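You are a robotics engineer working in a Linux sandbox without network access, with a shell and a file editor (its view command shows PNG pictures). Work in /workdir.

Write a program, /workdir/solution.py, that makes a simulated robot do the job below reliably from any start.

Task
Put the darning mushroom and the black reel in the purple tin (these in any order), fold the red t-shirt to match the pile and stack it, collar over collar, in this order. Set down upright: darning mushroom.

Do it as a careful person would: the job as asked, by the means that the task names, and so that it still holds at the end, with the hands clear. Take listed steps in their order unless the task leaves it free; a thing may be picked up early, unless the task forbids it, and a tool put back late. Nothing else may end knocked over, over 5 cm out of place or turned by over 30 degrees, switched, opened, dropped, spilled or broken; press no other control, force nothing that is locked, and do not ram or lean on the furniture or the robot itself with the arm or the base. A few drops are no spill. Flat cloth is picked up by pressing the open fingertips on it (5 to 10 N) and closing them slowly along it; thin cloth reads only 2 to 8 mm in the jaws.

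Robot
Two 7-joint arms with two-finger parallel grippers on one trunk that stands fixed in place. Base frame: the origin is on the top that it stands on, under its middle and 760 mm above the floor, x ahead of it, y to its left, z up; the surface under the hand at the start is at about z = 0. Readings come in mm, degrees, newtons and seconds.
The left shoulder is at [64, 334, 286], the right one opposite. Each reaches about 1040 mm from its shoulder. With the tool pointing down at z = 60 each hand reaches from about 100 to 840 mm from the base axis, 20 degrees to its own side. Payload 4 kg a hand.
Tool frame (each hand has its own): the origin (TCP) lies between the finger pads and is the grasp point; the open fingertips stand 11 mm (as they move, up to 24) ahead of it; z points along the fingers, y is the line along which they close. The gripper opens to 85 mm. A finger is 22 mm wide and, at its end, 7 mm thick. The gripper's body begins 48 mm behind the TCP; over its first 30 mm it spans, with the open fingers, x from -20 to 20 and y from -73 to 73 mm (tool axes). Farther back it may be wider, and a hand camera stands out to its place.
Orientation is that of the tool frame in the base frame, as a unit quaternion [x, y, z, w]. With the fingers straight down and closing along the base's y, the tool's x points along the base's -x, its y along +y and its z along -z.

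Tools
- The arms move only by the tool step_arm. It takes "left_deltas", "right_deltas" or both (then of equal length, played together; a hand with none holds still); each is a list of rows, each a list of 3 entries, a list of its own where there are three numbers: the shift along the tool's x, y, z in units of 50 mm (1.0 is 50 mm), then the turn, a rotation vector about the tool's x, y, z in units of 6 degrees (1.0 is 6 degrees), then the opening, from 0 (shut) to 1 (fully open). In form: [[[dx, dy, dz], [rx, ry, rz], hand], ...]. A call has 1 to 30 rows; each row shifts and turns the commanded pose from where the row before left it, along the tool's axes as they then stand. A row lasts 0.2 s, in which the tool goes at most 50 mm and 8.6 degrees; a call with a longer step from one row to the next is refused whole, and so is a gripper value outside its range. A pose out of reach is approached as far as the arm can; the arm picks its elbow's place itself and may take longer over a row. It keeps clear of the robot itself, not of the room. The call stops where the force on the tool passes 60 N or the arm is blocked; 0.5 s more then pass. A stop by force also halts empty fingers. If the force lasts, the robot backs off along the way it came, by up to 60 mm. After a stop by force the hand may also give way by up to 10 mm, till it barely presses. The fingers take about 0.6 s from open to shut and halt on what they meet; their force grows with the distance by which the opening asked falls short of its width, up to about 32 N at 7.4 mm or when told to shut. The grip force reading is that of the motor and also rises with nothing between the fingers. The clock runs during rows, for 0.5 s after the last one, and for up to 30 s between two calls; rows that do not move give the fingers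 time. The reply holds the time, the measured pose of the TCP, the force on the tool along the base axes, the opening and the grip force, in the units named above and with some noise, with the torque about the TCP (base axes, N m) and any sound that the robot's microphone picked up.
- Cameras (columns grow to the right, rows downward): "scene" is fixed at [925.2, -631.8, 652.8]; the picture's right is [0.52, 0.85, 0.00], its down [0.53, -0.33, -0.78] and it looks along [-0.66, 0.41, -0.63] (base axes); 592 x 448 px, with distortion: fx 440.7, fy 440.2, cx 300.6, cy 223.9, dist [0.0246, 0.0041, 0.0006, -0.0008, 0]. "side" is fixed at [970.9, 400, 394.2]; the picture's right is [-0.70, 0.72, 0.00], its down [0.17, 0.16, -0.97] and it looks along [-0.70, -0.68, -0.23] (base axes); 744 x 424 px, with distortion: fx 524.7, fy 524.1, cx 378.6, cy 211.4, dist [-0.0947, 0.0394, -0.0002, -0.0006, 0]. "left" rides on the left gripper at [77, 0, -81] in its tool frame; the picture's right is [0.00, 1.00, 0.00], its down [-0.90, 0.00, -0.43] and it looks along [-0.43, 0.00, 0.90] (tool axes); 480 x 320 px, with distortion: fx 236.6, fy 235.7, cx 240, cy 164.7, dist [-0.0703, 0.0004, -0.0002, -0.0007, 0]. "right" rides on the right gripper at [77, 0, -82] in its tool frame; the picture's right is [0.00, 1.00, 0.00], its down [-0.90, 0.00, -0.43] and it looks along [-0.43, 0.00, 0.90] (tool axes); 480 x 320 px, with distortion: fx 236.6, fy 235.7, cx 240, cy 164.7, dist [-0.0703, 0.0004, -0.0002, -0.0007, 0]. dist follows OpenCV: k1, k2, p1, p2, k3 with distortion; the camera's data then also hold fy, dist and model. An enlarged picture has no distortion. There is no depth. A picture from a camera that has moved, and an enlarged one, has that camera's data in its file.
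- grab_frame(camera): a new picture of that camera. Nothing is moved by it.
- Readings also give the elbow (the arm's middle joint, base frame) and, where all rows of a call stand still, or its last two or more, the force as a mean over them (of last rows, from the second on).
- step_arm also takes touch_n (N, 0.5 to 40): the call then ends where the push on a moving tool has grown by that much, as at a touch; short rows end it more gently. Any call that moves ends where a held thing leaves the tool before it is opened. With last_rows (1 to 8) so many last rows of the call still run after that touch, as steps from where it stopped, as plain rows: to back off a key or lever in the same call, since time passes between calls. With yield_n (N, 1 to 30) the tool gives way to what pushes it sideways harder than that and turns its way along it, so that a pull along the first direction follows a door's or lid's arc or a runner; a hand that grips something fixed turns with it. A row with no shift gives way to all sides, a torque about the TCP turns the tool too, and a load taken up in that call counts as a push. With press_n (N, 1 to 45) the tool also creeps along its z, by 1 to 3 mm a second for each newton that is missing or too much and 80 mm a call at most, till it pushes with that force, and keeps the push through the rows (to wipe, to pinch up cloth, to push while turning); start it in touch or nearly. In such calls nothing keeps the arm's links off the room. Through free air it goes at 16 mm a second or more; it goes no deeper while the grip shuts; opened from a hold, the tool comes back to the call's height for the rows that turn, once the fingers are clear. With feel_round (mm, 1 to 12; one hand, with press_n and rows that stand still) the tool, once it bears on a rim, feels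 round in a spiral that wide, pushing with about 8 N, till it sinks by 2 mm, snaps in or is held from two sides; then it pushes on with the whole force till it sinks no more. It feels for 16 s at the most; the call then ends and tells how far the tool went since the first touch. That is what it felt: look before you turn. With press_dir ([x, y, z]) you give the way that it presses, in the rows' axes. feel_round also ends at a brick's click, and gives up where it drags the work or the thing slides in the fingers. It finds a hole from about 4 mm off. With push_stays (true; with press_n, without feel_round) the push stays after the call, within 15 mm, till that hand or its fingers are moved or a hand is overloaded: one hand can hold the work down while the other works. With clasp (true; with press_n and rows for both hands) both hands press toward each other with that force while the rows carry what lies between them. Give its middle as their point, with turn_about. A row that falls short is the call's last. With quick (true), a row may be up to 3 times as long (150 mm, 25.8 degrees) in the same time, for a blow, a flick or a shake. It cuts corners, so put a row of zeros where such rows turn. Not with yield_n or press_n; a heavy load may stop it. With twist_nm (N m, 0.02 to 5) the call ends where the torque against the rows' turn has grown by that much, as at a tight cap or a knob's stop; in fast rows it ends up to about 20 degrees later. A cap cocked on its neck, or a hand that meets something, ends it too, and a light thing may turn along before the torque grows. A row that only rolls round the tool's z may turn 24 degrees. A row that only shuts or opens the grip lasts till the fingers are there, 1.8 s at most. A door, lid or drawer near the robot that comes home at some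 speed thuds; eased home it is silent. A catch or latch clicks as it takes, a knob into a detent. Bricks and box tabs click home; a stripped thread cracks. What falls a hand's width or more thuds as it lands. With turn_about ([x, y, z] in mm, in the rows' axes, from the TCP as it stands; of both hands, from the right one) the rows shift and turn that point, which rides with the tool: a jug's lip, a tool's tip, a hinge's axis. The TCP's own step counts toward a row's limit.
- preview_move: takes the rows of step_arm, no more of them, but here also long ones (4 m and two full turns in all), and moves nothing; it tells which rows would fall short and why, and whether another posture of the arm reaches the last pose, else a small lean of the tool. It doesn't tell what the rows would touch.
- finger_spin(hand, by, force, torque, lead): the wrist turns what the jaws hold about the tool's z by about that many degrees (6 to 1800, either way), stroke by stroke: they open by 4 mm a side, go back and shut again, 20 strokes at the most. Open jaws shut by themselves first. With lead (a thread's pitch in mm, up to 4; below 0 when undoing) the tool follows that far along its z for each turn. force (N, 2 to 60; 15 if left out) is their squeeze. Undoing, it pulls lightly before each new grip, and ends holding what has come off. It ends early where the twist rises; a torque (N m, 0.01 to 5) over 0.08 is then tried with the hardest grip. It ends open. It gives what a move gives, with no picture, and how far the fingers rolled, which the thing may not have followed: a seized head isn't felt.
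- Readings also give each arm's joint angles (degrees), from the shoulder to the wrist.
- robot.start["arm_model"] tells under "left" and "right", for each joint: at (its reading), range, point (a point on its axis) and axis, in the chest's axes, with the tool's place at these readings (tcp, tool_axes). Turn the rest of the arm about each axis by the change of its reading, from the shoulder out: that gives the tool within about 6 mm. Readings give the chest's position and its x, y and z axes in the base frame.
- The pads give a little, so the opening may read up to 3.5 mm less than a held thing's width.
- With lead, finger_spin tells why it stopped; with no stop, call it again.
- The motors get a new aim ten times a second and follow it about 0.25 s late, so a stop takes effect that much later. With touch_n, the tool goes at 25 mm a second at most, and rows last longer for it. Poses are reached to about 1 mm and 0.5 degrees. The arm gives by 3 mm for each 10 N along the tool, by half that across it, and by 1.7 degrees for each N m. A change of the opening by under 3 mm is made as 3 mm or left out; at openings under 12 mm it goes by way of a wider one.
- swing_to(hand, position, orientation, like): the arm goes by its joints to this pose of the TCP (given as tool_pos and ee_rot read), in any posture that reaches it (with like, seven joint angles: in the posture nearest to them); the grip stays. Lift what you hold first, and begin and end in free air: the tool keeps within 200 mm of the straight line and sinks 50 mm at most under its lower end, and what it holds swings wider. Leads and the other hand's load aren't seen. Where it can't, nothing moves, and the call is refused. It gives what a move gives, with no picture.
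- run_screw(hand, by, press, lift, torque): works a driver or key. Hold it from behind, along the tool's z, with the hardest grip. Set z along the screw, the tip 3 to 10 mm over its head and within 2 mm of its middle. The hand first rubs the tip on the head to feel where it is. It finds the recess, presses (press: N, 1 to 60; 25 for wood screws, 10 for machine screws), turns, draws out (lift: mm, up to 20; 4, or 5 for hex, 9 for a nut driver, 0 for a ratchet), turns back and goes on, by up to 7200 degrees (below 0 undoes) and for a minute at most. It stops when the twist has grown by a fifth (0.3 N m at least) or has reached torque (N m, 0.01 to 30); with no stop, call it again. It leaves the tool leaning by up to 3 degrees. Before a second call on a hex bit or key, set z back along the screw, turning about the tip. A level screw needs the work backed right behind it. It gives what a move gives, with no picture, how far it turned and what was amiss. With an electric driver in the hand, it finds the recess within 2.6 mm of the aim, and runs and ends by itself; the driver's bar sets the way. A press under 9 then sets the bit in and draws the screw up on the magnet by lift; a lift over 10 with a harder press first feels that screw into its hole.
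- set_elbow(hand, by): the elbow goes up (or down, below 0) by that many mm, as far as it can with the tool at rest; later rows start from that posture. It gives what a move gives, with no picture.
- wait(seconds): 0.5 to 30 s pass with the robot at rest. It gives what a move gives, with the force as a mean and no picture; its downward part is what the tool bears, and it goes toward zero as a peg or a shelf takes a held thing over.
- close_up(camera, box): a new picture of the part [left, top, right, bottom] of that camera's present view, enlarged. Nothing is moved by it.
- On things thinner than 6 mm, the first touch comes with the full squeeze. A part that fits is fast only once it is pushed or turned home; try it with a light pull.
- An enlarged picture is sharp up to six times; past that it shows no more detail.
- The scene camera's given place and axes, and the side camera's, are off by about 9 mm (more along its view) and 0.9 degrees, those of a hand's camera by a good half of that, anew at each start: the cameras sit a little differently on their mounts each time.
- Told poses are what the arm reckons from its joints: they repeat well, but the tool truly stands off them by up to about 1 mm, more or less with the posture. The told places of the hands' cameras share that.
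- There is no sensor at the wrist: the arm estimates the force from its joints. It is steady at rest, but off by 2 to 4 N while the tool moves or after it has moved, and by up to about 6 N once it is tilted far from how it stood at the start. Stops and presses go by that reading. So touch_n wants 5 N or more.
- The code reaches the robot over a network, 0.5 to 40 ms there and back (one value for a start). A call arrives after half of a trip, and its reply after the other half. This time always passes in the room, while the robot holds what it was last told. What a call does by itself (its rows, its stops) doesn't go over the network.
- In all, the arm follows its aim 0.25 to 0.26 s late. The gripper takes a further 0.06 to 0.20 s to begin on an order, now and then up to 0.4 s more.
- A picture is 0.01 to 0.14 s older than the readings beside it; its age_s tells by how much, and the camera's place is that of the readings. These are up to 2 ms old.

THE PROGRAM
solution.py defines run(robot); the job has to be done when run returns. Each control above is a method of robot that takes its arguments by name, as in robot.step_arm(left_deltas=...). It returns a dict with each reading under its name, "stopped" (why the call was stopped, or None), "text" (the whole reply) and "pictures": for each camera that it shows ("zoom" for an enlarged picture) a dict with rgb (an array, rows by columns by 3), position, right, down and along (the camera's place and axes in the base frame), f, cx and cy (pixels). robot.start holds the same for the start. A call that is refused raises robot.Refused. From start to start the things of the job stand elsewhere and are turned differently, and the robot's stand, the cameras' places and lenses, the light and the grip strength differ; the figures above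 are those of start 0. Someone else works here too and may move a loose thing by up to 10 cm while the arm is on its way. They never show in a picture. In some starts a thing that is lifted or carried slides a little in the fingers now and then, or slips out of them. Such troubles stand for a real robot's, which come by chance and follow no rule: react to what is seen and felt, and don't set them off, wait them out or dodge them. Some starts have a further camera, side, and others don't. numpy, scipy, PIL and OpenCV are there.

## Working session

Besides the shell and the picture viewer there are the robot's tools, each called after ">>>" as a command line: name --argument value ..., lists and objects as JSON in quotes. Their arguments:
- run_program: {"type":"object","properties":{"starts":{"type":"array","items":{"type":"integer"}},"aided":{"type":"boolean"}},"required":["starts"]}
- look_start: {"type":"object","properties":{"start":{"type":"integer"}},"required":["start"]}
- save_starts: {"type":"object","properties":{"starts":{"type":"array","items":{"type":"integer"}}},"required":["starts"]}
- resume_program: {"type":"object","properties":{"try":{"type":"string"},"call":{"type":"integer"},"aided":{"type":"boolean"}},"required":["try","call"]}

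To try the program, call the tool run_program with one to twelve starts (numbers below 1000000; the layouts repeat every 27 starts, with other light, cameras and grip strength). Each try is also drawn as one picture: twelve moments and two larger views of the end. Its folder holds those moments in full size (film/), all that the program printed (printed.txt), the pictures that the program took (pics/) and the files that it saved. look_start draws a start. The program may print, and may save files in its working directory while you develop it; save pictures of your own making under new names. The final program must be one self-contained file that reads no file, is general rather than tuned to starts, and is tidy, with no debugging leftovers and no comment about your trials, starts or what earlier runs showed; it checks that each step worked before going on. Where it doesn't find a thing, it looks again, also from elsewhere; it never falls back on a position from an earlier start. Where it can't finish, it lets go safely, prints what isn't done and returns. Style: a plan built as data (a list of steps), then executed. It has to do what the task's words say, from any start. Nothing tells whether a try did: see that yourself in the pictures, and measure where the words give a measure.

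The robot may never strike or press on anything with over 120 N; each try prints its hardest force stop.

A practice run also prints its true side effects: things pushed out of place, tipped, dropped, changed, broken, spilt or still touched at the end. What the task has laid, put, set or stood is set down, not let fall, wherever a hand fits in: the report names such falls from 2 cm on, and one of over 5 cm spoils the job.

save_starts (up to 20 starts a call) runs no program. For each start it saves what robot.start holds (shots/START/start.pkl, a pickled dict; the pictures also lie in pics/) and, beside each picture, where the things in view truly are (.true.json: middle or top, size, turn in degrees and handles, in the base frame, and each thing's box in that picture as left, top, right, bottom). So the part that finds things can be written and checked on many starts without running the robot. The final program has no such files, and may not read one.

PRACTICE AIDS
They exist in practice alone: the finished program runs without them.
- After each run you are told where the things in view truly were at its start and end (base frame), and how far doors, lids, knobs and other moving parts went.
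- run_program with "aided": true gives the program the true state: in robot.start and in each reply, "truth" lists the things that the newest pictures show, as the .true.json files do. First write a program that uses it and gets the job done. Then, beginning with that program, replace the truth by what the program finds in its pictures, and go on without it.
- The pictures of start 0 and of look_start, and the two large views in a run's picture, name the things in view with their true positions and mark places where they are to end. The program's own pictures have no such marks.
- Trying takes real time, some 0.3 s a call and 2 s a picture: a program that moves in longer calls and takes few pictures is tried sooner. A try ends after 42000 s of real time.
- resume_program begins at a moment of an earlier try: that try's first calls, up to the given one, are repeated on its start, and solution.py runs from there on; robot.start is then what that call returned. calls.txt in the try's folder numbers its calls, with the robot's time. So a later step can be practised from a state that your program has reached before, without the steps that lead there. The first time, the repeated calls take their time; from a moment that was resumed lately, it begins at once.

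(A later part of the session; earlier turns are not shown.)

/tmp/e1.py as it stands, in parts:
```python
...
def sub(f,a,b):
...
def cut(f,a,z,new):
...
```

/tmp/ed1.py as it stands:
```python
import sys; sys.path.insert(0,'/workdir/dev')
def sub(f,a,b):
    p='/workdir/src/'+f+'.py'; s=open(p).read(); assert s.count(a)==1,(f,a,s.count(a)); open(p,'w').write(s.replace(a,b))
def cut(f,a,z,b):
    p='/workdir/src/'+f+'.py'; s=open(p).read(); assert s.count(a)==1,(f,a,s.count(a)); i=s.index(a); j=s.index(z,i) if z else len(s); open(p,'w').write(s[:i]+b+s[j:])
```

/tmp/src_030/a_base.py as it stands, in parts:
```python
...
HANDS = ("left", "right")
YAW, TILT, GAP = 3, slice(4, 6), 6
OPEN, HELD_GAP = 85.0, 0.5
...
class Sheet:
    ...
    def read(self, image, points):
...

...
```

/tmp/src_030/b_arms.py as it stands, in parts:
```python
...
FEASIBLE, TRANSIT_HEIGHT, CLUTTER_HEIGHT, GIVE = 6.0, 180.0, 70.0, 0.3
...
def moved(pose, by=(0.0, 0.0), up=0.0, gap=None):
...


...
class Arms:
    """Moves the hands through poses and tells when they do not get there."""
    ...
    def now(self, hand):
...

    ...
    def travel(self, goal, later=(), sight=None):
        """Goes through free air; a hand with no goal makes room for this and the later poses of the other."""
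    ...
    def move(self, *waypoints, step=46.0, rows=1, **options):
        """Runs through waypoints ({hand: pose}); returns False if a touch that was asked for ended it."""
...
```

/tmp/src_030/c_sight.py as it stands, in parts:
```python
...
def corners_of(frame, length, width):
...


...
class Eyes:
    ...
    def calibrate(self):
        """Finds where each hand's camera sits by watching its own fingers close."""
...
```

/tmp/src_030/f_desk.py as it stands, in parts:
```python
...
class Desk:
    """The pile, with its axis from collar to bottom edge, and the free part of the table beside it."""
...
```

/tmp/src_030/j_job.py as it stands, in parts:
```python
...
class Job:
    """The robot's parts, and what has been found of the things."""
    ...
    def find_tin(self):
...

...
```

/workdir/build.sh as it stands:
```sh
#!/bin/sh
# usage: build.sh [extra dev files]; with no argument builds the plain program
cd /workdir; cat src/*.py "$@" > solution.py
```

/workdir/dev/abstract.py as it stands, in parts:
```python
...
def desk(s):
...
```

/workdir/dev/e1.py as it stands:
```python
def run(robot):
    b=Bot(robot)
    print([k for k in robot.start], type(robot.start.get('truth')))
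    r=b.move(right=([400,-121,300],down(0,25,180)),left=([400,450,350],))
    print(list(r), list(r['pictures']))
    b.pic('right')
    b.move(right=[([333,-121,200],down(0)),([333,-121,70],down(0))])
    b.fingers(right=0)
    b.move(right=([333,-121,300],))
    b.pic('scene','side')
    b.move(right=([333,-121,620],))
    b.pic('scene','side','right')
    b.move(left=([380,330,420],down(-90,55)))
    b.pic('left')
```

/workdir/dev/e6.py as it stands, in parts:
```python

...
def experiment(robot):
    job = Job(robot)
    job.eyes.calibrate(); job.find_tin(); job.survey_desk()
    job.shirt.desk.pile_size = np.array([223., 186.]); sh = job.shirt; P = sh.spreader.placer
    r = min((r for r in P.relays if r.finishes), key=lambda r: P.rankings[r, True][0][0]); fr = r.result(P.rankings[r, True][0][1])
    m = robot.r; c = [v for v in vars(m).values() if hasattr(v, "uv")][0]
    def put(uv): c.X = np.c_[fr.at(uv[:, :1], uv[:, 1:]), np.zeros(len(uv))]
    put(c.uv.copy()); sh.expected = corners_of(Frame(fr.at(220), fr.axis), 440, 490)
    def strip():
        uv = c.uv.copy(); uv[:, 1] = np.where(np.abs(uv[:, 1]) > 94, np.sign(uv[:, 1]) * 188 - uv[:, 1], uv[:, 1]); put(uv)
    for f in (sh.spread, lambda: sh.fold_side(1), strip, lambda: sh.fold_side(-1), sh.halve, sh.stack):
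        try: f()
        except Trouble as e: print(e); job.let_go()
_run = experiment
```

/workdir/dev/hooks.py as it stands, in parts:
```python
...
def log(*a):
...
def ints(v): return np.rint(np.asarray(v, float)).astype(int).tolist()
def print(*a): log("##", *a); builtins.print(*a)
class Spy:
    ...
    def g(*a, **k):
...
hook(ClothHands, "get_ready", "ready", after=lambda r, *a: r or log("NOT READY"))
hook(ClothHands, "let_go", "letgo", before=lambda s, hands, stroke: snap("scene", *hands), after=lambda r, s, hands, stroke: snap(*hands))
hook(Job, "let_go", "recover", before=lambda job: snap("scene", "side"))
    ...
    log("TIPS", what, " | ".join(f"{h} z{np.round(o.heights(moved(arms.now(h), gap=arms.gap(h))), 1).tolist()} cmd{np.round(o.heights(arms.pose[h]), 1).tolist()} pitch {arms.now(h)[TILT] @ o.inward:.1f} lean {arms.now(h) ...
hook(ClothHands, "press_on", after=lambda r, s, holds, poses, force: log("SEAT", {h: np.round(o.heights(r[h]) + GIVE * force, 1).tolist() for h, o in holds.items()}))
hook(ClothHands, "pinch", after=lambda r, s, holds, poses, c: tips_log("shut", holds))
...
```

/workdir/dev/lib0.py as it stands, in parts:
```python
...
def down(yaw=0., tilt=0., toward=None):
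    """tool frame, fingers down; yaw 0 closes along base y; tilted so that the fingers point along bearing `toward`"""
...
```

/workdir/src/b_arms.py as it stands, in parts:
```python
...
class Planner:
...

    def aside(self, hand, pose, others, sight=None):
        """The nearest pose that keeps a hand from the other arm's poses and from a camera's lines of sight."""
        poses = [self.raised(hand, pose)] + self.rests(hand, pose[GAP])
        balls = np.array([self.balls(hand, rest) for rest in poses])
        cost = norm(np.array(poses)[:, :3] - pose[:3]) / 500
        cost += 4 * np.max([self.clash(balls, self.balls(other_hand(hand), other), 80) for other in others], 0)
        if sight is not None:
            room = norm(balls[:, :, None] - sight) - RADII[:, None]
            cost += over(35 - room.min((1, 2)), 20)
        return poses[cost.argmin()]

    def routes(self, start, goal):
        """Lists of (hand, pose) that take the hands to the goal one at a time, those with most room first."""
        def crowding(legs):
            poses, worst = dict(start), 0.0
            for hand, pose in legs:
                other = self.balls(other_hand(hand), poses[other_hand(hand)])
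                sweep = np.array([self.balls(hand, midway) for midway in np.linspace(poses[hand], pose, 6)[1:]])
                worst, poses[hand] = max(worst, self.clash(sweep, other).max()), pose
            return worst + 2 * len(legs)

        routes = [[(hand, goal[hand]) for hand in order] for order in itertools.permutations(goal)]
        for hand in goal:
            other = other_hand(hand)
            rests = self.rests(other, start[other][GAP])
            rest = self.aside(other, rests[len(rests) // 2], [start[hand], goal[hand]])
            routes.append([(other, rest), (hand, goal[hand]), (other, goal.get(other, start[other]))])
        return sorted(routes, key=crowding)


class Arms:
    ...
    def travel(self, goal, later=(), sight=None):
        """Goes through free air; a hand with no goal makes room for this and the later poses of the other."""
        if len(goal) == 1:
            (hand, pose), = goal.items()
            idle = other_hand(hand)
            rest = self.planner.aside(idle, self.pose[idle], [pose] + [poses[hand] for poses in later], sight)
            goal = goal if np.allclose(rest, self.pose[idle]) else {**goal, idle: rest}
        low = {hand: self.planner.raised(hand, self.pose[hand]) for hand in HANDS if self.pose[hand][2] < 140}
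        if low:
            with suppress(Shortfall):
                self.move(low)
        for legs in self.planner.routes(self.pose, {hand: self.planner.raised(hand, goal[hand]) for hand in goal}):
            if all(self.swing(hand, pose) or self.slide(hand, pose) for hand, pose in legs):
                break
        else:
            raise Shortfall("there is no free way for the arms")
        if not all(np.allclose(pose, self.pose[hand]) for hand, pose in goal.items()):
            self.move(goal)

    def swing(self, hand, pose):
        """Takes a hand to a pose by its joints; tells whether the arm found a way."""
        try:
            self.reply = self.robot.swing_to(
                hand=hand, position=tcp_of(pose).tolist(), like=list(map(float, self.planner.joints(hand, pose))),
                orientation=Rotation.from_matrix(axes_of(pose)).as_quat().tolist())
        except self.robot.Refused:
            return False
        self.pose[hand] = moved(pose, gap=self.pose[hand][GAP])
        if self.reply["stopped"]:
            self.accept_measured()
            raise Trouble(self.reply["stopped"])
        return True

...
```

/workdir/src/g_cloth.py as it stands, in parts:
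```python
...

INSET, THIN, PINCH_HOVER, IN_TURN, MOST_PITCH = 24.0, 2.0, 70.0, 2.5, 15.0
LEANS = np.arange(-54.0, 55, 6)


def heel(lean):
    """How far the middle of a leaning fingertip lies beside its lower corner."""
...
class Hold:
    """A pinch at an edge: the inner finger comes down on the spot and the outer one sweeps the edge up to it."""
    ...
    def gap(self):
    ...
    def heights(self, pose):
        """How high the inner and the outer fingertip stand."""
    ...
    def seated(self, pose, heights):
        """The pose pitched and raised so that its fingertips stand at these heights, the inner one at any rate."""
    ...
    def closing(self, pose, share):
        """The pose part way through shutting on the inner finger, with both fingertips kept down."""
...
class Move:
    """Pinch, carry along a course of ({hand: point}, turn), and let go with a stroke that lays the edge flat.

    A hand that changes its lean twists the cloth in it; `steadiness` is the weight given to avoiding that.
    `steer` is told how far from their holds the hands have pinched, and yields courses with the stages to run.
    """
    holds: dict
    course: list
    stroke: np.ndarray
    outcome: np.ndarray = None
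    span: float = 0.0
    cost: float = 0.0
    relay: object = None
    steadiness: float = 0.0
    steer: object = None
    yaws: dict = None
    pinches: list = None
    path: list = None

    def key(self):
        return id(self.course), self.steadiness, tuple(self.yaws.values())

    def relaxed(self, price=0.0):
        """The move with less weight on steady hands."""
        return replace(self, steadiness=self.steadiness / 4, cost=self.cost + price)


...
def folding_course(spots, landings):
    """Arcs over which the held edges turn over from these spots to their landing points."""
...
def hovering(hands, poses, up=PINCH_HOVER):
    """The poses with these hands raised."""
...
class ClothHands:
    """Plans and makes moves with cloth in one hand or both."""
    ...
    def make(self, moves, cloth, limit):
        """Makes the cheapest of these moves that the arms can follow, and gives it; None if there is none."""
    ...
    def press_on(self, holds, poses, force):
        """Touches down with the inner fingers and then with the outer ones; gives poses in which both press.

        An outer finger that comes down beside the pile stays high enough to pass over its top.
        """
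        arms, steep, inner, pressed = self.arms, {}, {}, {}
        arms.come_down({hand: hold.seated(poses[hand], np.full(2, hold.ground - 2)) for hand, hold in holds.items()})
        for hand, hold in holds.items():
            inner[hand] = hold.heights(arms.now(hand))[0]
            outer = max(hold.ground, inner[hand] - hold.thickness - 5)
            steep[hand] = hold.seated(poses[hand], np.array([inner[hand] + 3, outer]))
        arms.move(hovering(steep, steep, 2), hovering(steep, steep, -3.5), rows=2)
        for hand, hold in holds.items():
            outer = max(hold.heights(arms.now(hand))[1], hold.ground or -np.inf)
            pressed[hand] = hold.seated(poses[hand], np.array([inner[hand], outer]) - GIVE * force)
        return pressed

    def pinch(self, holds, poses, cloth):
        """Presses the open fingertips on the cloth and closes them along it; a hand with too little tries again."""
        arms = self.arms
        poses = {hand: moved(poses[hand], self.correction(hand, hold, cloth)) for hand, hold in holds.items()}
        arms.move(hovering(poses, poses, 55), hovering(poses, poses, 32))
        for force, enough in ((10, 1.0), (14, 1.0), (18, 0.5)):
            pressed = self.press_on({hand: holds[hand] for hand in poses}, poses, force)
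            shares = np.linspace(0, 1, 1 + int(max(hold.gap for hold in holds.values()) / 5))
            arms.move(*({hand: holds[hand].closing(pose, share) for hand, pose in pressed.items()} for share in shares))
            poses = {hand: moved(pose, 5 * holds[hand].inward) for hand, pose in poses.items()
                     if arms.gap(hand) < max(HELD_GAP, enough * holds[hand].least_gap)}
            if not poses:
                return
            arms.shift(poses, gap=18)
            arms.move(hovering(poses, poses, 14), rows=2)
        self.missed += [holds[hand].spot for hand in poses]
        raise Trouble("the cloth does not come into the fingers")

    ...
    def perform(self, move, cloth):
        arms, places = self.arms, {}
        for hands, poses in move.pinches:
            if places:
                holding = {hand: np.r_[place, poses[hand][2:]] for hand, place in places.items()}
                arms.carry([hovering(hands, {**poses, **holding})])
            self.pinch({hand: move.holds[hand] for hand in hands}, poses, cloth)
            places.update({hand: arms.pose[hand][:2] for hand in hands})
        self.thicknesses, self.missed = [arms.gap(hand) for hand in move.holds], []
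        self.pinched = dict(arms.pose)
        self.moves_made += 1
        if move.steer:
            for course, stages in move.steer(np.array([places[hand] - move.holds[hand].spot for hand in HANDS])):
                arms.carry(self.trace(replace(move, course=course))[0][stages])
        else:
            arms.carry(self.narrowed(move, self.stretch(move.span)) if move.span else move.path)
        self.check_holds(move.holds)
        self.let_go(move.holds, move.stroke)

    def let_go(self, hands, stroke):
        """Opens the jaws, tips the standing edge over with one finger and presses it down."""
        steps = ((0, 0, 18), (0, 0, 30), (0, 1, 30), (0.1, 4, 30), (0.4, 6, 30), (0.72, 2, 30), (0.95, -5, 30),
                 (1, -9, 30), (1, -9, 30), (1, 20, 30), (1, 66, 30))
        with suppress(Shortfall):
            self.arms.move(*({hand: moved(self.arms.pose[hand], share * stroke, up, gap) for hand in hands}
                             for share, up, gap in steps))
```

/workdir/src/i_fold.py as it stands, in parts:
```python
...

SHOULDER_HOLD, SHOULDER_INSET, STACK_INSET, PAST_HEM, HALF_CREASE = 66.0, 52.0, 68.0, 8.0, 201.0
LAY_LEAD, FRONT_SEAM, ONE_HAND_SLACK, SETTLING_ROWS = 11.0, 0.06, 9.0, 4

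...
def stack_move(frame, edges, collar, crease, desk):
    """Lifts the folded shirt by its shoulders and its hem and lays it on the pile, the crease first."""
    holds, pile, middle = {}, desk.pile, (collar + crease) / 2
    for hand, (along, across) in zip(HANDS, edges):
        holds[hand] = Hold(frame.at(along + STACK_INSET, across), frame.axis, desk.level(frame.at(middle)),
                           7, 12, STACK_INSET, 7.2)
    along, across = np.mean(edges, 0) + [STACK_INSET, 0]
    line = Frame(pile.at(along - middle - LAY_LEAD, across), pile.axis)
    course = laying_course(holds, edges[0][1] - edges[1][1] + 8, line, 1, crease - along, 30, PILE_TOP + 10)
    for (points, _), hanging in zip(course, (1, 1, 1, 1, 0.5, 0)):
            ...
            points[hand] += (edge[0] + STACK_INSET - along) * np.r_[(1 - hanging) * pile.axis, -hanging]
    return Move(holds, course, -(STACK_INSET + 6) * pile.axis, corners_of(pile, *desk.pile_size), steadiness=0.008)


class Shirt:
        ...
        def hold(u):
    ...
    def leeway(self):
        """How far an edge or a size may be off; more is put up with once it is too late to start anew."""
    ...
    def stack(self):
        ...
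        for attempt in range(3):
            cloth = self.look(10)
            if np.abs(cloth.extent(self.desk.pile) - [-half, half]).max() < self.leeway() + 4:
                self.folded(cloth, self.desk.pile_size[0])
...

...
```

```bash
cd /workdir; cat > /tmp/e41.py <<'EOF'
exec(open('/tmp/e1.py').read())
sub('g_cloth','''INSET, THIN, PINCH_HOVER, IN_TURN, MOST_PITCH = 24.0, 2.0, 70.0, 2.5, 15.0
''','''INSET, THIN, PINCH_HOVER, IN_TURN, MOST_PITCH = 24.0, 2.0, 70.0, 2.5, 15.0

# A pressed fingertip lower than the first figure has nothing under it; one above the second stands on a thing.
BARE_GROUND = (-1.5, 3.3)
''')
sub('g_cloth','''    steer: object = None
''','''    steer: object = None
    opening: float = 30.0
''')
sub('g_cloth','''    `steer` is told how far from their holds the hands have pinched, and yields courses with the stages to run.
''','''    `steer` is told how far from their holds the hands have pinched, and yields courses with the stages to run.
    The jaws let go with `opening`, which has to be wide for thick cloth lest they drag it along.
''')
sub('g_cloth','''        An outer finger that comes down beside the pile stays high enough to pass over its top.
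''','''        An outer finger that comes down beside the table or the pile stays high enough to pass over its edge.
        A hand whose outer finger stands on another thing gets no pose, since closing would drag that thing.
''')
sub('g_cloth','''            outer = max(hold.heights(arms.now(hand))[1], hold.ground or -np.inf)
            pressed[hand] = hold.seated(poses[hand], np.array([inner[hand], outer]) - GIVE * force)
''','''            outer = hold.heights(arms.now(hand))[1]
            outer = hold.ground + 0.5 if outer < hold.ground + BARE_GROUND[0] else outer
            if hold.ground or outer < BARE_GROUND[1]:
                pressed[hand] = hold.seated(poses[hand], np.array([inner[hand], outer]) - GIVE * force)
''')
cut('g_cloth','''            shares = np.linspace(0, 1, 1 + int(max(hold.gap''','''            arms.move(hovering(poses, poses, 14), rows=2)''','''            if pressed:
                shares = np.linspace(0, 1, 1 + int(max(hold.gap for hold in holds.values()) / 5))
                arms.move(*({hand: holds[hand].closing(pose, share) for hand, pose in pressed.items()}
                            for share in shares))
            poses = {hand: moved(pose, (5 if hand in pressed else 15) * holds[hand].inward)
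                     for hand, pose in poses.items()
                     if hand not in pressed or arms.gap(hand) < max(HELD_GAP, enough * holds[hand].least_gap)}
            if not poses:
                return
            arms.move({hand: moved(arms.pose[hand], gap=18) if hand in pressed else moved(arms.pose[hand], up=18)
                       for hand in poses})
''')
sub('g_cloth','self.let_go(move.holds, move.stroke)','self.let_go(move.holds, move.stroke, move.opening)')
cut('g_cloth','''    def let_go(self, hands, stroke):''','''                             for share, up, gap in steps))''','''    def let_go(self, hands, stroke, opening):
        """Opens the jaws, tips the standing edge over with one finger and presses it down."""
        steps = ((0, 0, 0.6), (0, 0, 1), (0, 1, 1), (0.1, 4, 1), (0.4, 6, 1), (0.72, 2, 1), (0.95, -5, 1),
                 (1, -9, 1), (1, -9, 1), (1, 20, 1), (1, 66, 1))
        with suppress(Shortfall):
            self.arms.move(*({hand: moved(self.arms.pose[hand], share * stroke, up, gap * opening) for hand in hands}
''')
sub('i_fold','66.0, 52.0, 68.0, 8.0, 201.0','66.0, 52.0, 62.0, 8.0, 201.0')
sub('i_fold','LAY_LEAD, FRONT_SEAM, ONE_HAND_SLACK, SETTLING_ROWS = 11.0,','LAY_LEAD, FRONT_SEAM, ONE_HAND_SLACK, SETTLING_ROWS = 3.0,')
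sub('i_fold','STACK_INSET, 7.2)','STACK_INSET, 6.6)')
sub('i_fold','''    return Move(holds, course, -(STACK_INSET + 6) * pile.axis, corners_of(pile, *desk.pile_size), steadiness=0.008)''',
'''    return Move(holds, course, -(STACK_INSET + 13) * pile.axis, corners_of(pile, *desk.pile_size),
                steadiness=0.008, opening=46.0)''')
sub('i_fold','< self.leeway() + 4:','< self.leeway() + 1:')
sub('b_arms','''            goal = goal if np.allclose(rest, self.pose[idle]) else {**goal, idle: rest}
''','''            elbow_aside = abs(self.reply[idle + "_joint angles"][2]) > 60
            goal = {**goal, idle: rest} if elbow_aside or not np.allclose(rest, self.pose[idle]) else goal
''')
sub('b_arms','''    def swing(self, hand, pose):''','''    def park(self):
        """Takes both hands to where neither is in the other's way."""
        with suppress(Trouble):
            self.travel({hand: self.planner.home(hand, self.pose[hand][GAP]) for hand in HANDS})

    def swing(self, hand, pose):''')
sub('b_arms','''    def aside(self, hand, pose, others, sight=None):''','''    def home(self, hand, gap):
        rests = self.rests(hand, gap)
        return rests[len(rests) // 2]

    def aside(self, hand, pose, others, sight=None):''')
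sub('b_arms','''            rests = self.rests(other, start[other][GAP])
            rest = self.aside(other, rests[len(rests) // 2], [start[hand], goal[hand]])
''','''            rest = self.aside(other, self.home(other, start[other][GAP]), [start[hand], goal[hand]])
''')
sub('j_job','''            job.let_go()
            failures''','''            job.let_go()
            if isinstance(trouble, Shortfall):
                job.arms.park()
            failures''')
EOF
cat /tmp/e1.py | head -20; python3 /tmp/e41.py; diff -r keep/src_031 src | grep -v "^<" | cut -c1-130; awk 'length>120' src/*.py; grep -n "def finger_length" -A4 src/*.py
```

```text
exec(open('/tmp/ed1.py').read().split('\nsub(')[0].split('\ncut(')[0]) if False else None
def sub(f,a,b):
    p='/workdir/src/'+f+'.py'; s=open(p).read(); assert s.count(a)==1,(f,a,s.count(a)); open(p,'w').write(s.replace(a,b))
def cut(f,a,z,new):
    p='/workdir/src/'+f+'.py'; s=open(p).read(); assert s.count(a)==1,(f,a,s.count(a)); i=s.index(a); j=s.index(z,i) if z else len(s); open(p,'w').write(s[:i]+new+s[j:])
diff -r keep/src_031/b_arms.py src/b_arms.py
207a208,211
>     def home(self, hand, gap):
>         rests = self.rests(hand, gap)
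>         return rests[len(rests) // 2]
> 
232,233c236
---
>             rest = self.aside(other, self.home(other, start[other][GAP]), [start[hand], goal[hand]])
290c293,294
---
>             elbow_aside = abs(self.reply[idle + "_joint angles"][2]) > 60
>             goal = {**goal, idle: rest} if elbow_aside or not np.allclose(rest, self.pose[idle]) else goal
301a306,310
> 
>     def park(self):
>         """Takes both hands to where neither is in the other's way."""
>         with suppress(Trouble):
>             self.travel({hand: self.planner.home(hand, self.pose[hand][GAP]) for hand in HANDS})
diff -r keep/src_031/g_cloth.py src/g_cloth.py
3a4,6
> 
> # A pressed fingertip lower than the first figure has nothing under it; one above the second stands on a thing.
> BARE_GROUND = (-1.5, 3.3)
80a84
>     The jaws let go with `opening`, which has to be wide for thick cloth lest they drag it along.
90a95
>     opening: float = 30.0
293c298,299
---
>         An outer finger that comes down beside the table or the pile stays high enough to pass over its edge.
>         A hand whose outer finger stands on another thing gets no pose, since closing would drag that thing.
303,304c309,312
---
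>             outer = hold.heights(arms.now(hand))[1]
>             outer = hold.ground + 0.5 if outer < hold.ground + BARE_GROUND[0] else outer
>             if hold.ground or outer < BARE_GROUND[1]:
>                 pressed[hand] = hold.seated(poses[hand], np.array([inner[hand], outer]) - GIVE * force)
314,317c322,328
---
>             if pressed:
>                 shares = np.linspace(0, 1, 1 + int(max(hold.gap for hold in holds.values()) / 5))
>                 arms.move(*({hand: holds[hand].closing(pose, share) for hand, pose in pressed.items()}
>                             for share in shares))
>             poses = {hand: moved(pose, (5 if hand in pressed else 15) * holds[hand].inward)
>                      for hand, pose in poses.items()
>                      if hand not in pressed or arms.gap(hand) < max(HELD_GAP, enough * holds[hand].least_gap)}
320c331,332
---
>             arms.move({hand: moved(arms.pose[hand], gap=18) if hand in pressed else moved(arms.pose[hand], up=18)
>                        for hand in poses})
371c383
---
>         self.let_go(move.holds, move.stroke, move.opening)
373c385
---
>     def let_go(self, hands, stroke, opening):
375,376c387,388
---
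>         steps = ((0, 0, 0.6), (0, 0, 1), (0, 1, 1), (0.1, 4, 1), (0.4, 6, 1), (0.72, 2, 1), (0.95, -5, 1),
>                  (1, -9, 1), (1, -9, 1), (1, 20, 1), (1, 66, 1))
378c390
---
>             self.arms.move(*({hand: moved(self.arms.pose[hand], share * stroke, up, gap * opening) for hand in hands}
diff -r keep/src_031/i_fold.py src/i_fold.py
3,4c3,4
---
> SHOULDER_HOLD, SHOULDER_INSET, STACK_INSET, PAST_HEM, HALF_CREASE = 66.0, 52.0, 62.0, 8.0, 201.0
> LAY_LEAD, FRONT_SEAM, ONE_HAND_SLACK, SETTLING_ROWS = 3.0, 0.06, 9.0, 4
31c31
---
>                            7, 12, STACK_INSET, 6.6)
38c38,39
---
>     return Move(holds, course, -(STACK_INSET + 13) * pile.axis, corners_of(pile, *desk.pile_size),
>                 steadiness=0.008, opening=46.0)
213c214
---
>             if np.abs(cloth.extent(self.desk.pile) - [-half, half]).max() < self.leeway() + 1:
diff -r keep/src_031/j_job.py src/j_job.py
71a72,73
>             if isinstance(trouble, Shortfall):
>                 job.arms.park()
src/b_arms.py:34:def finger_length(gap):
src/b_arms.py-35-    """How far the fingertips stand ahead of the TCP at this opening."""
src/b_arms.py-36-    return FINGERTIP - 57 * (1 - np.sqrt(1 - ((gap / 2 - 5) / 57) ** 2))
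src/b_arms.py-37-
src/b_arms.py-38-
```

```bash
cd /workdir; python3 - <<'EOF'
import glob,re,numpy as np
J=[]
for f in glob.glob('runs/031_start*/log.txt'):
    for l in open(f):
        for m in re.finditer(r'([lr]) \[[^\]]*\] F\[[^\]]*\] g[\d.]+ j\[(-?\d+) (-?\d+) (-?\d+)',l):
            if abs(int(m.group(4)))>55 and ' cal ' not in l: J.append((f[14:18],l.split()[1],l.split()[2],m.group(1),int(m.group(4))))
print(len(J),J[:40])
EOF
grep -n "joint angles" dev/mock.py src/*.py | cut -c1-200; sed -n 1,20p src/a_base.py; sed -n 75,135p src/b_arms.py
```

```text
16 [('4322', 'look', 't=549.0', 'r', -60), ('4343', 'look', 't=306.9', 'r', -58), ('4326', 'look', 't=325.3', 'r', -56), ('4326', 'pinch', 't=447.4', 'l', -66), ('4326', 'stretch', 't=448.8', 'l', -71), ('4326', 'stretch', 't=450.7', 'l', -73), ('4326', 'carry', 't=456.8', 'l', -84), ('4326', 'carry', 't=462.5', 'l', -71), ('4326', 'letgo', 't=466.1', 'l', -75), ('4326', 'look', 't=467.4', 'l', -80), ('4326', 'look', 't=467.4', 'r', -56), ('4325', 'letgo', 't=631.1', 'r', 60), ('4325', 'look', 't=632.4', 'r', 69), ('4325', 'carry', 't=662.4', 'r', -73), ('4325', 'look', 't=673.0', 'r', -58), ('4342', 'look', 't=363.0', 'r', -56)]
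dev/mock.py:112:            x,X,P,_=s.arm[h].fk(s.q[h]); s.st[h+'_tool_pos']=list(x); s.st[h+'_ee_rot']=list(Rot.from_matrix(X).as_quat()); s.st[h+'_joint angles']=list(np.degrees(s.q[h])); s.st[h+'_e
src/b_arms.py:115:        """Rough joint angles of the posture in which the planner expects an arm to hold this pose."""
src/b_arms.py:293:            elbow_aside = abs(self.reply[idle + "_joint angles"][2]) > 60
"""Put the darning mushroom and the black reel in the purple tin, then fold the red t-shirt onto the pile.

Lengths are in mm and angles in degrees, in the robot's base frame. A hand's pose is the vector
(x, y, z, yaw, tilt_x, tilt_y, opening): the place of its shut fingertips, the heading of its camera
side, and the lean of its fingers from straight down.
"""
import itertools
import re
import time
from contextlib import suppress
from dataclasses import dataclass, replace
from functools import partial

import cv2
import numpy as np
from scipy import ndimage, optimize
from scipy.spatial.transform import Rotation

HANDS = ("left", "right")
YAW, TILT, GAP = 3, slice(4, 6), 6
    """Rates and chooses hand poses by the reach of the arms and by the room around them."""

    def __init__(self, start):
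        self.shoulder = {}
        for hand in HANDS:
            joints = np.array(start["arm_model"][hand]["point"]) + start["chest position"]
            self.shoulder[hand] = np.r_[joints[0, :2], joints[1, 2]]
        self.columns = [(s[:2], 50.0, s[2] + 50) for s in self.shoulder.values()]
        self.columns += [(np.zeros(2), 60.0, 135.0), (np.zeros(2), 25.0, 1500.0)]
        self.heights = lambda points: CLUTTER_HEIGHT
        self.radii, self.levels = np.arange(10.0, 1300, 10), np.arange(0.0, 601, 50)
        radial = np.c_[np.arange(-45.0, 71, 5), np.zeros(24)]
        spots = np.stack(np.meshgrid(self.radii, [0.0], self.levels, indexing="ij"), -1)[:, 0, :, None]
        strain = self.posture(np.r_[0, 0, self.shoulder["left"][2]], spots, tool_axes(0, radial), 0)[0]
        self.reach_table = (strain + (radial[:, 0] / 50) ** 2).min(-1)

    @staticmethod
    def posture(shoulder, point, axes, yaw):
        """Strain, elbow and wrist of an arm that holds its elbow up."""
        fingers = axes[..., 2]
        wrist = point - (FINGERTIP + WRIST_TO_TCP) * fingers
        span = wrist - shoulder
        length, radius = norm(span), norm(span[..., :2])
        out = unit(span * [1, 1, 0])
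        reach = length.clip(120, UPPER_ARM + FOREARM - 1)
        rise = np.arctan2(span[..., 2], radius) + np.arccos(
            (UPPER_ARM ** 2 + reach ** 2 - FOREARM ** 2) / (2 * UPPER_ARM * reach))
        elbow = shoulder + UPPER_ARM * (np.cos(rise)[..., None] * out + np.sin(rise)[..., None] * [0, 0, 1])
        forearm = unit(wrist - elbow)
        hinge = unit(np.cross(forearm, fingers))
        bend = np.degrees(np.arccos(dot(forearm, fingers).clip(-1, 1)))
        swing = np.degrees(np.arccos(dot(hinge, np.cross([0, 0, 1], out)).clip(-1, 1)))
        roll = np.degrees(np.arctan2(dot(axes[..., 0], hinge), dot(axes[..., 0], np.cross(fingers, hinge))))
        turn = yaw - heading(span)
        roll = np.abs(turn + wrap(roll - turn))
        strain = (over(length - 680, 22) + over(length - 716, 4) + over(305 - length, 25) + over(200 - radius, 80)
                  + over(bend - 100, 8) + over(30 - bend, 12) + over(swing - 50, 25) + over(roll - 140, 13))
        return strain, elbow, wrist

    def joints(self, hand, pose):
        """Rough joint angles of the posture in which the planner expects an arm to hold this pose."""
        shoulder, axes, sign = self.shoulder[hand], axes_of(pose), -1 if hand == "left" else 1
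        _, elbow, wrist = self.posture(shoulder, pose[:3], axes, pose[YAW])
        links = unit([(0, 0, 1), elbow - shoulder, wrist - elbow, axes[:, 2]])
        lift, elbow_bend, wrist_bend = np.degrees(np.arccos(dot(links[1:], links[:-1])))
        plane, lift = heading(wrist - shoulder), lift * np.sign((elbow - shoulder)[:2] @ (wrist - shoulder)[:2])
        return [sign * plane, lift, 0, elbow_bend, 0, wrist_bend, sign * np.clip(pose[YAW] - plane, -170, 170)]

    def reach(self, hand, points, z):
        """A quick rating of many places for one hand, whose arm has to pass the pole and the other arm's foot."""
        shoulder, column = self.shoulder[hand][:2], self.reach_table[:, np.abs(self.levels - z).argmin()]
        span = points - shoulder
        nearest = shoulder + span * (dot(-shoulder, span) / dot(span, span)).clip(0, 1)[..., None]
        return (np.interp(norm(span), self.radii, column) + over(125 - norm(nearest), 25)
                + over(260 - norm(points - self.shoulder[other_hand(hand)][:2]), 50))

    def reach_of_either(self, points):
        return np.minimum(*(self.reach(hand, points, 0) for hand in HANDS))

    def reach_of_both(self, left, right, z=0):
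        """A quick rating of many pairs of places, which also keeps the arms from crossing."""
```

```bash
cd /workdir; sed -i 's/before=lambda s, hands, stroke: snap/before=lambda s, hands, stroke, o: snap/; s/after=lambda r, s, hands, stroke: snap/after=lambda r, s, hands, stroke, o: snap/; s/GIVE \* force, 1).tolist() for h, o in holds.items()}/GIVE * force, 1).tolist() for h, o in holds.items() if h in r}/' dev/hooks.py
cat > dev/e7.py <<'EOF'

def experiment(robot):
    global BARE_GROUND
    job = Job(robot); arms = job.arms
    job.eyes.calibrate(); arms.park(); print("parked", {h: ints(p) for h, p in arms.pose.items()})
    arms.reply["left_joint angles"] = [0, 0, 90, 0, 0, 0, 0]
    job.find_tin(); desk = Desk(job.eyes, job.tin); arms.planner.heights = desk.heights
    H = ClothHands(job.eyes, desk); H.correction = lambda *a: np.zeros(2)
    holds = {"left": Hold(np.array([400., 0.]), np.array([0., -1.])), "right": Hold(np.array([400., -300.]), np.array([0., 1.]))}
    spots = {h: o.spot for h, o in holds.items()}
    move = Move(holds, folding_course(spots, {h: np.r_[s + 60 * holds[h].inward, 15] for h, s in spots.items()}), np.array([0., 30.]))
    BARE_GROUND = (-1.5, -10)
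    try: H.make([move], None, 99)
    except Trouble as e: print("expected:", e); job.let_go()
    f = ClothHands.press_on; n = [0]; BARE_GROUND = (-1.5, 3.3)
    def once(s, holds, poses, force):
        r = f(s, holds, poses, force); n[0] += 1
        if n[0] == 1: r.pop("left")
        return r
    ClothHands.press_on = once; Arms.gap = lambda s, h, g=Arms.gap: max(g(s, h), 2.0)
    H.make([move], None, 99); print("made", n)
_run = experiment
EOF
grep -n "solution" dev/mock.py | head -3
./build.sh dev/hooks.py dev/e6.py; (timeout 280 python3 dev/mock.py 2 > /tmp/m2.txt 2>&1 &); sleep 4; ./build.sh dev/hooks.py dev/e7.py; timeout 200 python3 dev/mock.py 1 2>&1 | tail -12 | cut -c1-220; grep "pinch t\|SEAT\|^##\|swing" mock/m_start1/log.txt | sed 's/ j\[[^]]*\]//g' | cut -c1-150 | tail -48
```

```text
170:    exec(compile(open('/workdir/solution.py').read(),'/workdir/solution.py','exec'),mod.__dict__)
parked {'left': [560, 330, 420, 0, 7, 0, 40], 'right': [560, -330, 420, 0, 7, 0, 40]}
expected: the cloth does not come into the fingers
made [2]
BRIEF  moves None wall 6
sim 63 calls 43 wall 6 {'short': 0, 'near': np.float64(180.0318562797211)}
  . start t=5.4 swing [0s] l [560 330 420 0 7 0] F[0 0 0] g40.0 like[0 21 0 55 0 97 0]
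  . start t=7.6 swing [0s] r [560 -330 420 0 7 0] F[0 0 0] g40.0 like[0 21 0 55 0 97 0]
## parked {'left': [560, 330, 420, 0, 7, 0, 40], 'right': [560, -330, 420, 0, 7, 0, 40]}
  . pile t=9.8 swing [0s] l [354 259 442 21 12 5] F[0 0 0] g40.0 like[24 -9 0 86 0 93 -45]
  . desk t=12.0 swing [0s] r [271 -119 395 5 20 1] F[0 0 0] g40.0 like[64 -12 0 100 0 83 -59]
  . desk t=14.2 swing [0s] r [192 -121 400 4 13 1] F[0 0 0] g40.0 like[74 -14 0 98 0 91 -70]
  . desk t=16.4 swing [0s] r [67 -118 400 -1 13 0] F[0 0 0] g40.0 like[108 -12 0 97 0 99 -108]
  . ready t=18.6 swing [0s] l [400 20 180 0 0 -3] F[0 0 0] g40.0 like[41 25 0 95 0 59 -41]
  . ready t=20.8 swing [0s] r [395 -320 180 0 -6 3] F[0 0 0] g40.0 like[-1 15 0 109 0 61 1]
  . pinch t=22.8 n2 [0s] l [400 20 30 0 0 -3] F[0 0 0] g40.0 | r [395 -320 32 0 -6 3] F[0 0 0] g40.0 
  . pinch t=24.7 n7 [0s] l [400 20 -4 0 0 0] F[0 0 0] g40.0 | r [395 -320 -3 0 -6 0] F[0 0 0] g40.0 
  . pinch t=26.0 n4 [0s] l [400 20 -5 0 0 -1] F[0 0 0] g40.0 | r [395 -320 -4 0 -6 1] F[0 0 0] g40.0 
SEAT {}
  . pinch t=26.7 n1 [0s] l [400 20 13 0 0 -1] F[0 0 0] g40.0 | r [395 -320 14 0 -6 1] F[0 0 0] g40.0 
  . pinch t=27.6 n2 [0s] l [400 5 12 0 0 -3] F[0 0 0] g40.0 | r [395 -305 14 0 -6 3] F[0 0 0] g40.0 
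  . pinch t=28.9 n4 [0s] l [400 5 -4 0 0 0] F[0 0 0] g40.0 | r [395 -305 -3 0 -6 0] F[0 0 0] g40.0 
  . pinch t=30.2 n4 [0s] l [400 5 -5 0 0 -1] F[0 0 0] g40.0 | r [395 -305 -4 0 -6 1] F[0 0 0] g40.0 
SEAT {}
  . pinch t=30.9 n1 [0s] l [400 5 13 0 0 -1] F[0 0 0] g40.0 | r [395 -305 14 0 -6 1] F[0 0 0] g40.0 
  . pinch t=31.8 n2 [0s] l [400 -10 12 0 0 -3] F[0 0 0] g40.0 | r [395 -290 14 0 -6 3] F[0 0 0] g40.0 
  . pinch t=33.1 n4 [0s] l [400 -10 -4 0 0 0] F[0 0 0] g40.0 | r [395 -290 -3 0 -6 0] F[0 0 0] g40.0 
  . pinch t=34.4 n4 [0s] l [400 -10 -5 0 0 -1] F[0 0 0] g40.0 | r [395 -290 -4 0 -6 1] F[0 0 0] g40.0 
SEAT {}
  . pinch t=35.1 n1 [0s] l [400 -10 13 0 0 -1] F[0 0 0] g40.0 | r [395 -290 14 0 -6 1] F[0 0 0] g40.0 
  . pinch t=36.0 n2 [0s] l [400 -25 12 0 0 -3] F[0 0 0] g40.0 | r [395 -275 14 0 -6 3] F[0 0 0] g40.0 
  trouble in pinch the cloth does not come into the fingers
## expected: the cloth does not come into the fingers
  . ready t=41.3 swing [0s] l [400 20 180 0 0 -3] F[0 0 0] g40.0 like[41 25 0 95 0 59 -41]
  . ready t=43.5 swing [0s] r [395 -320 180 0 -6 3] F[0 0 0] g40.0 like[-1 15 0 109 0 61 1]
  . pinch t=45.5 n2 [0s] l [400 20 30 0 0 -3] F[0 0 0] g40.0 | r [395 -320 32 0 -6 3] F[0 0 0] g40.0 
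  . pinch t=47.4 n7 [0s] l [400 20 -4 0 0 0] F[0 0 0] g40.0 | r [395 -320 -3 0 -6 0] F[0 0 0] g40.0 
  . pinch t=48.7 n4 [0s] l [400 20 -5 0 0 -1] F[0 0 0] g40.0 | r [395 -320 -4 0 -6 1] F[0 0 0] g40.0 
SEAT {'left': [-2.0, -2.0], 'right': [-2.0, -2.0]}
  . pinch t=51.0 n9 [0s] r [395 -302 -4 0 -6 0] F[0 0 0] g0.0 
  . pinch t=51.7 n1 [0s] l [400 20 13 0 0 -1] F[0 0 0] g40.0 
  . pinch t=52.6 n2 [0s] l [400 5 12 0 0 -3] F[0 0 0] g40.0 
  . pinch t=53.9 n4 [0s] l [400 5 -4 0 0 0] F[0 0 0] g40.0 
  . pinch t=55.2 n4 [0s] l [400 5 -5 0 0 -1] F[0 0 0] g40.0 
SEAT {'left': [-2.0, -2.0]}
  . pinch t=57.5 n9 [0s] l [400 -13 -6 0 0 0] F[0 0 0] g0.0 
## made [2]
```

```bash
cd /workdir; for i in $(seq 100); do pgrep -f "mock.py 2" >/dev/null || break; sleep 2; done; cut -c1-200 /tmp/m2.txt | tail -5; awk '/STEP stack/{p=1} p' mock/m_start2/log.txt | grep "CHOSE\|carry t\|letgo t\|SEAT\|  ! \|Trace\|Error" | sed 's/ j\[[^]]*\]//g' | cut -c1-170; grep -n "#" src/*.py | grep -v "# -----" | cut -c1-170
```

```text
the folded shirt is not of the pile's size
BRIEF spread@0 g8.0 g8.0 ext[[-45,-91],[111,92]] moves 3 wall 216
sim 126 calls 65 wall 216 {'short': 0, 'near': np.float64(146.1590281735833)}
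CHOSE cost 12.0 span 0 left [286, -2] in -21 -> [360, 332, 76] right [242, -126] in -21 -> [365, 182, 74] stroke -179 cpu 1.0
SEAT {'right': [-2.0, -2.0]}
  . carry t=101.4 n7 [0s] l [250 12 62 69 5 -2] F[0 0 0] g78.0 | r [233 -134 26 69 -14 7] F[0 0 0] g3.5 
SEAT {'left': [-2.0, -2.0]}
  . carry t=111.7 n9 [0s] l [385 103 237 75 14 -14] F[0 0 0] g3.5 | r [349 -43 237 75 -7 0] F[0 0 0] g3.5 
  . carry t=114.2 n10 [0s] l [611 335 243 90 -7 -7] F[0 0 0] g3.5 | r [613 185 243 90 28 0] F[0 0 0] g3.5 
  . carry t=115.5 n4 [0s] l [611 335 243 90 -7 -7] F[0 0 0] g3.5 | r [613 185 243 90 28 0] F[0 0 0] g3.5 
  . carry t=119.0 n15 [0s] l [360 332 76 90 -8 -18] F[0 0 0] g3.5 | r [365 182 74 90 8 -6] F[0 0 0] g3.5 
  . letgo t=121.9 n12 [0s] l [285 330 142 90 -8 -18] F[0 0 0] g46.0 | r [290 181 140 90 8 -6] F[0 0 0] g46.0 
src/d_shirt.py:8:# Landmarks of one half of the flat shirt: along it from the hem, and across from its middle.
src/g_cloth.py:5:# A pressed fingertip lower than the first figure has nothing under it; one above the second stands on a thing.
src/h_spread.py:6:# The real time that the job may take, and about how much of it one move with the cloth takes, in seconds.
src/h_spread.py:10:# The ground that the laid cloth covers, behind and beside the held line.
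src/i_fold.py:6:# Where along the shirt a side crease is gauged, and how much cloth a fold needs to spare there.
src/i_fold.py:9:# How far the shirt may be pulled along before it is halved, lest it end too near the robot, and at what price.
```

```bash
cd /workdir; ls; cat build.sh; grep -n "TIME_ALLOWED" -r src
```

```text
__pycache__
build.sh
dev
keep
mock
pics
runs
shots
solution.py
src
start0
view
#!/bin/sh
# usage: build.sh [extra dev files]; with no argument builds the plain program
cd /workdir; cat src/*.py "$@" > solution.py
src/h_spread.py:7:TIME_ALLOWED, MOVE_TIME = 40500.0, 950.0
src/j_job.py:7:        self.deadline = time.time() + TIME_ALLOWED
```

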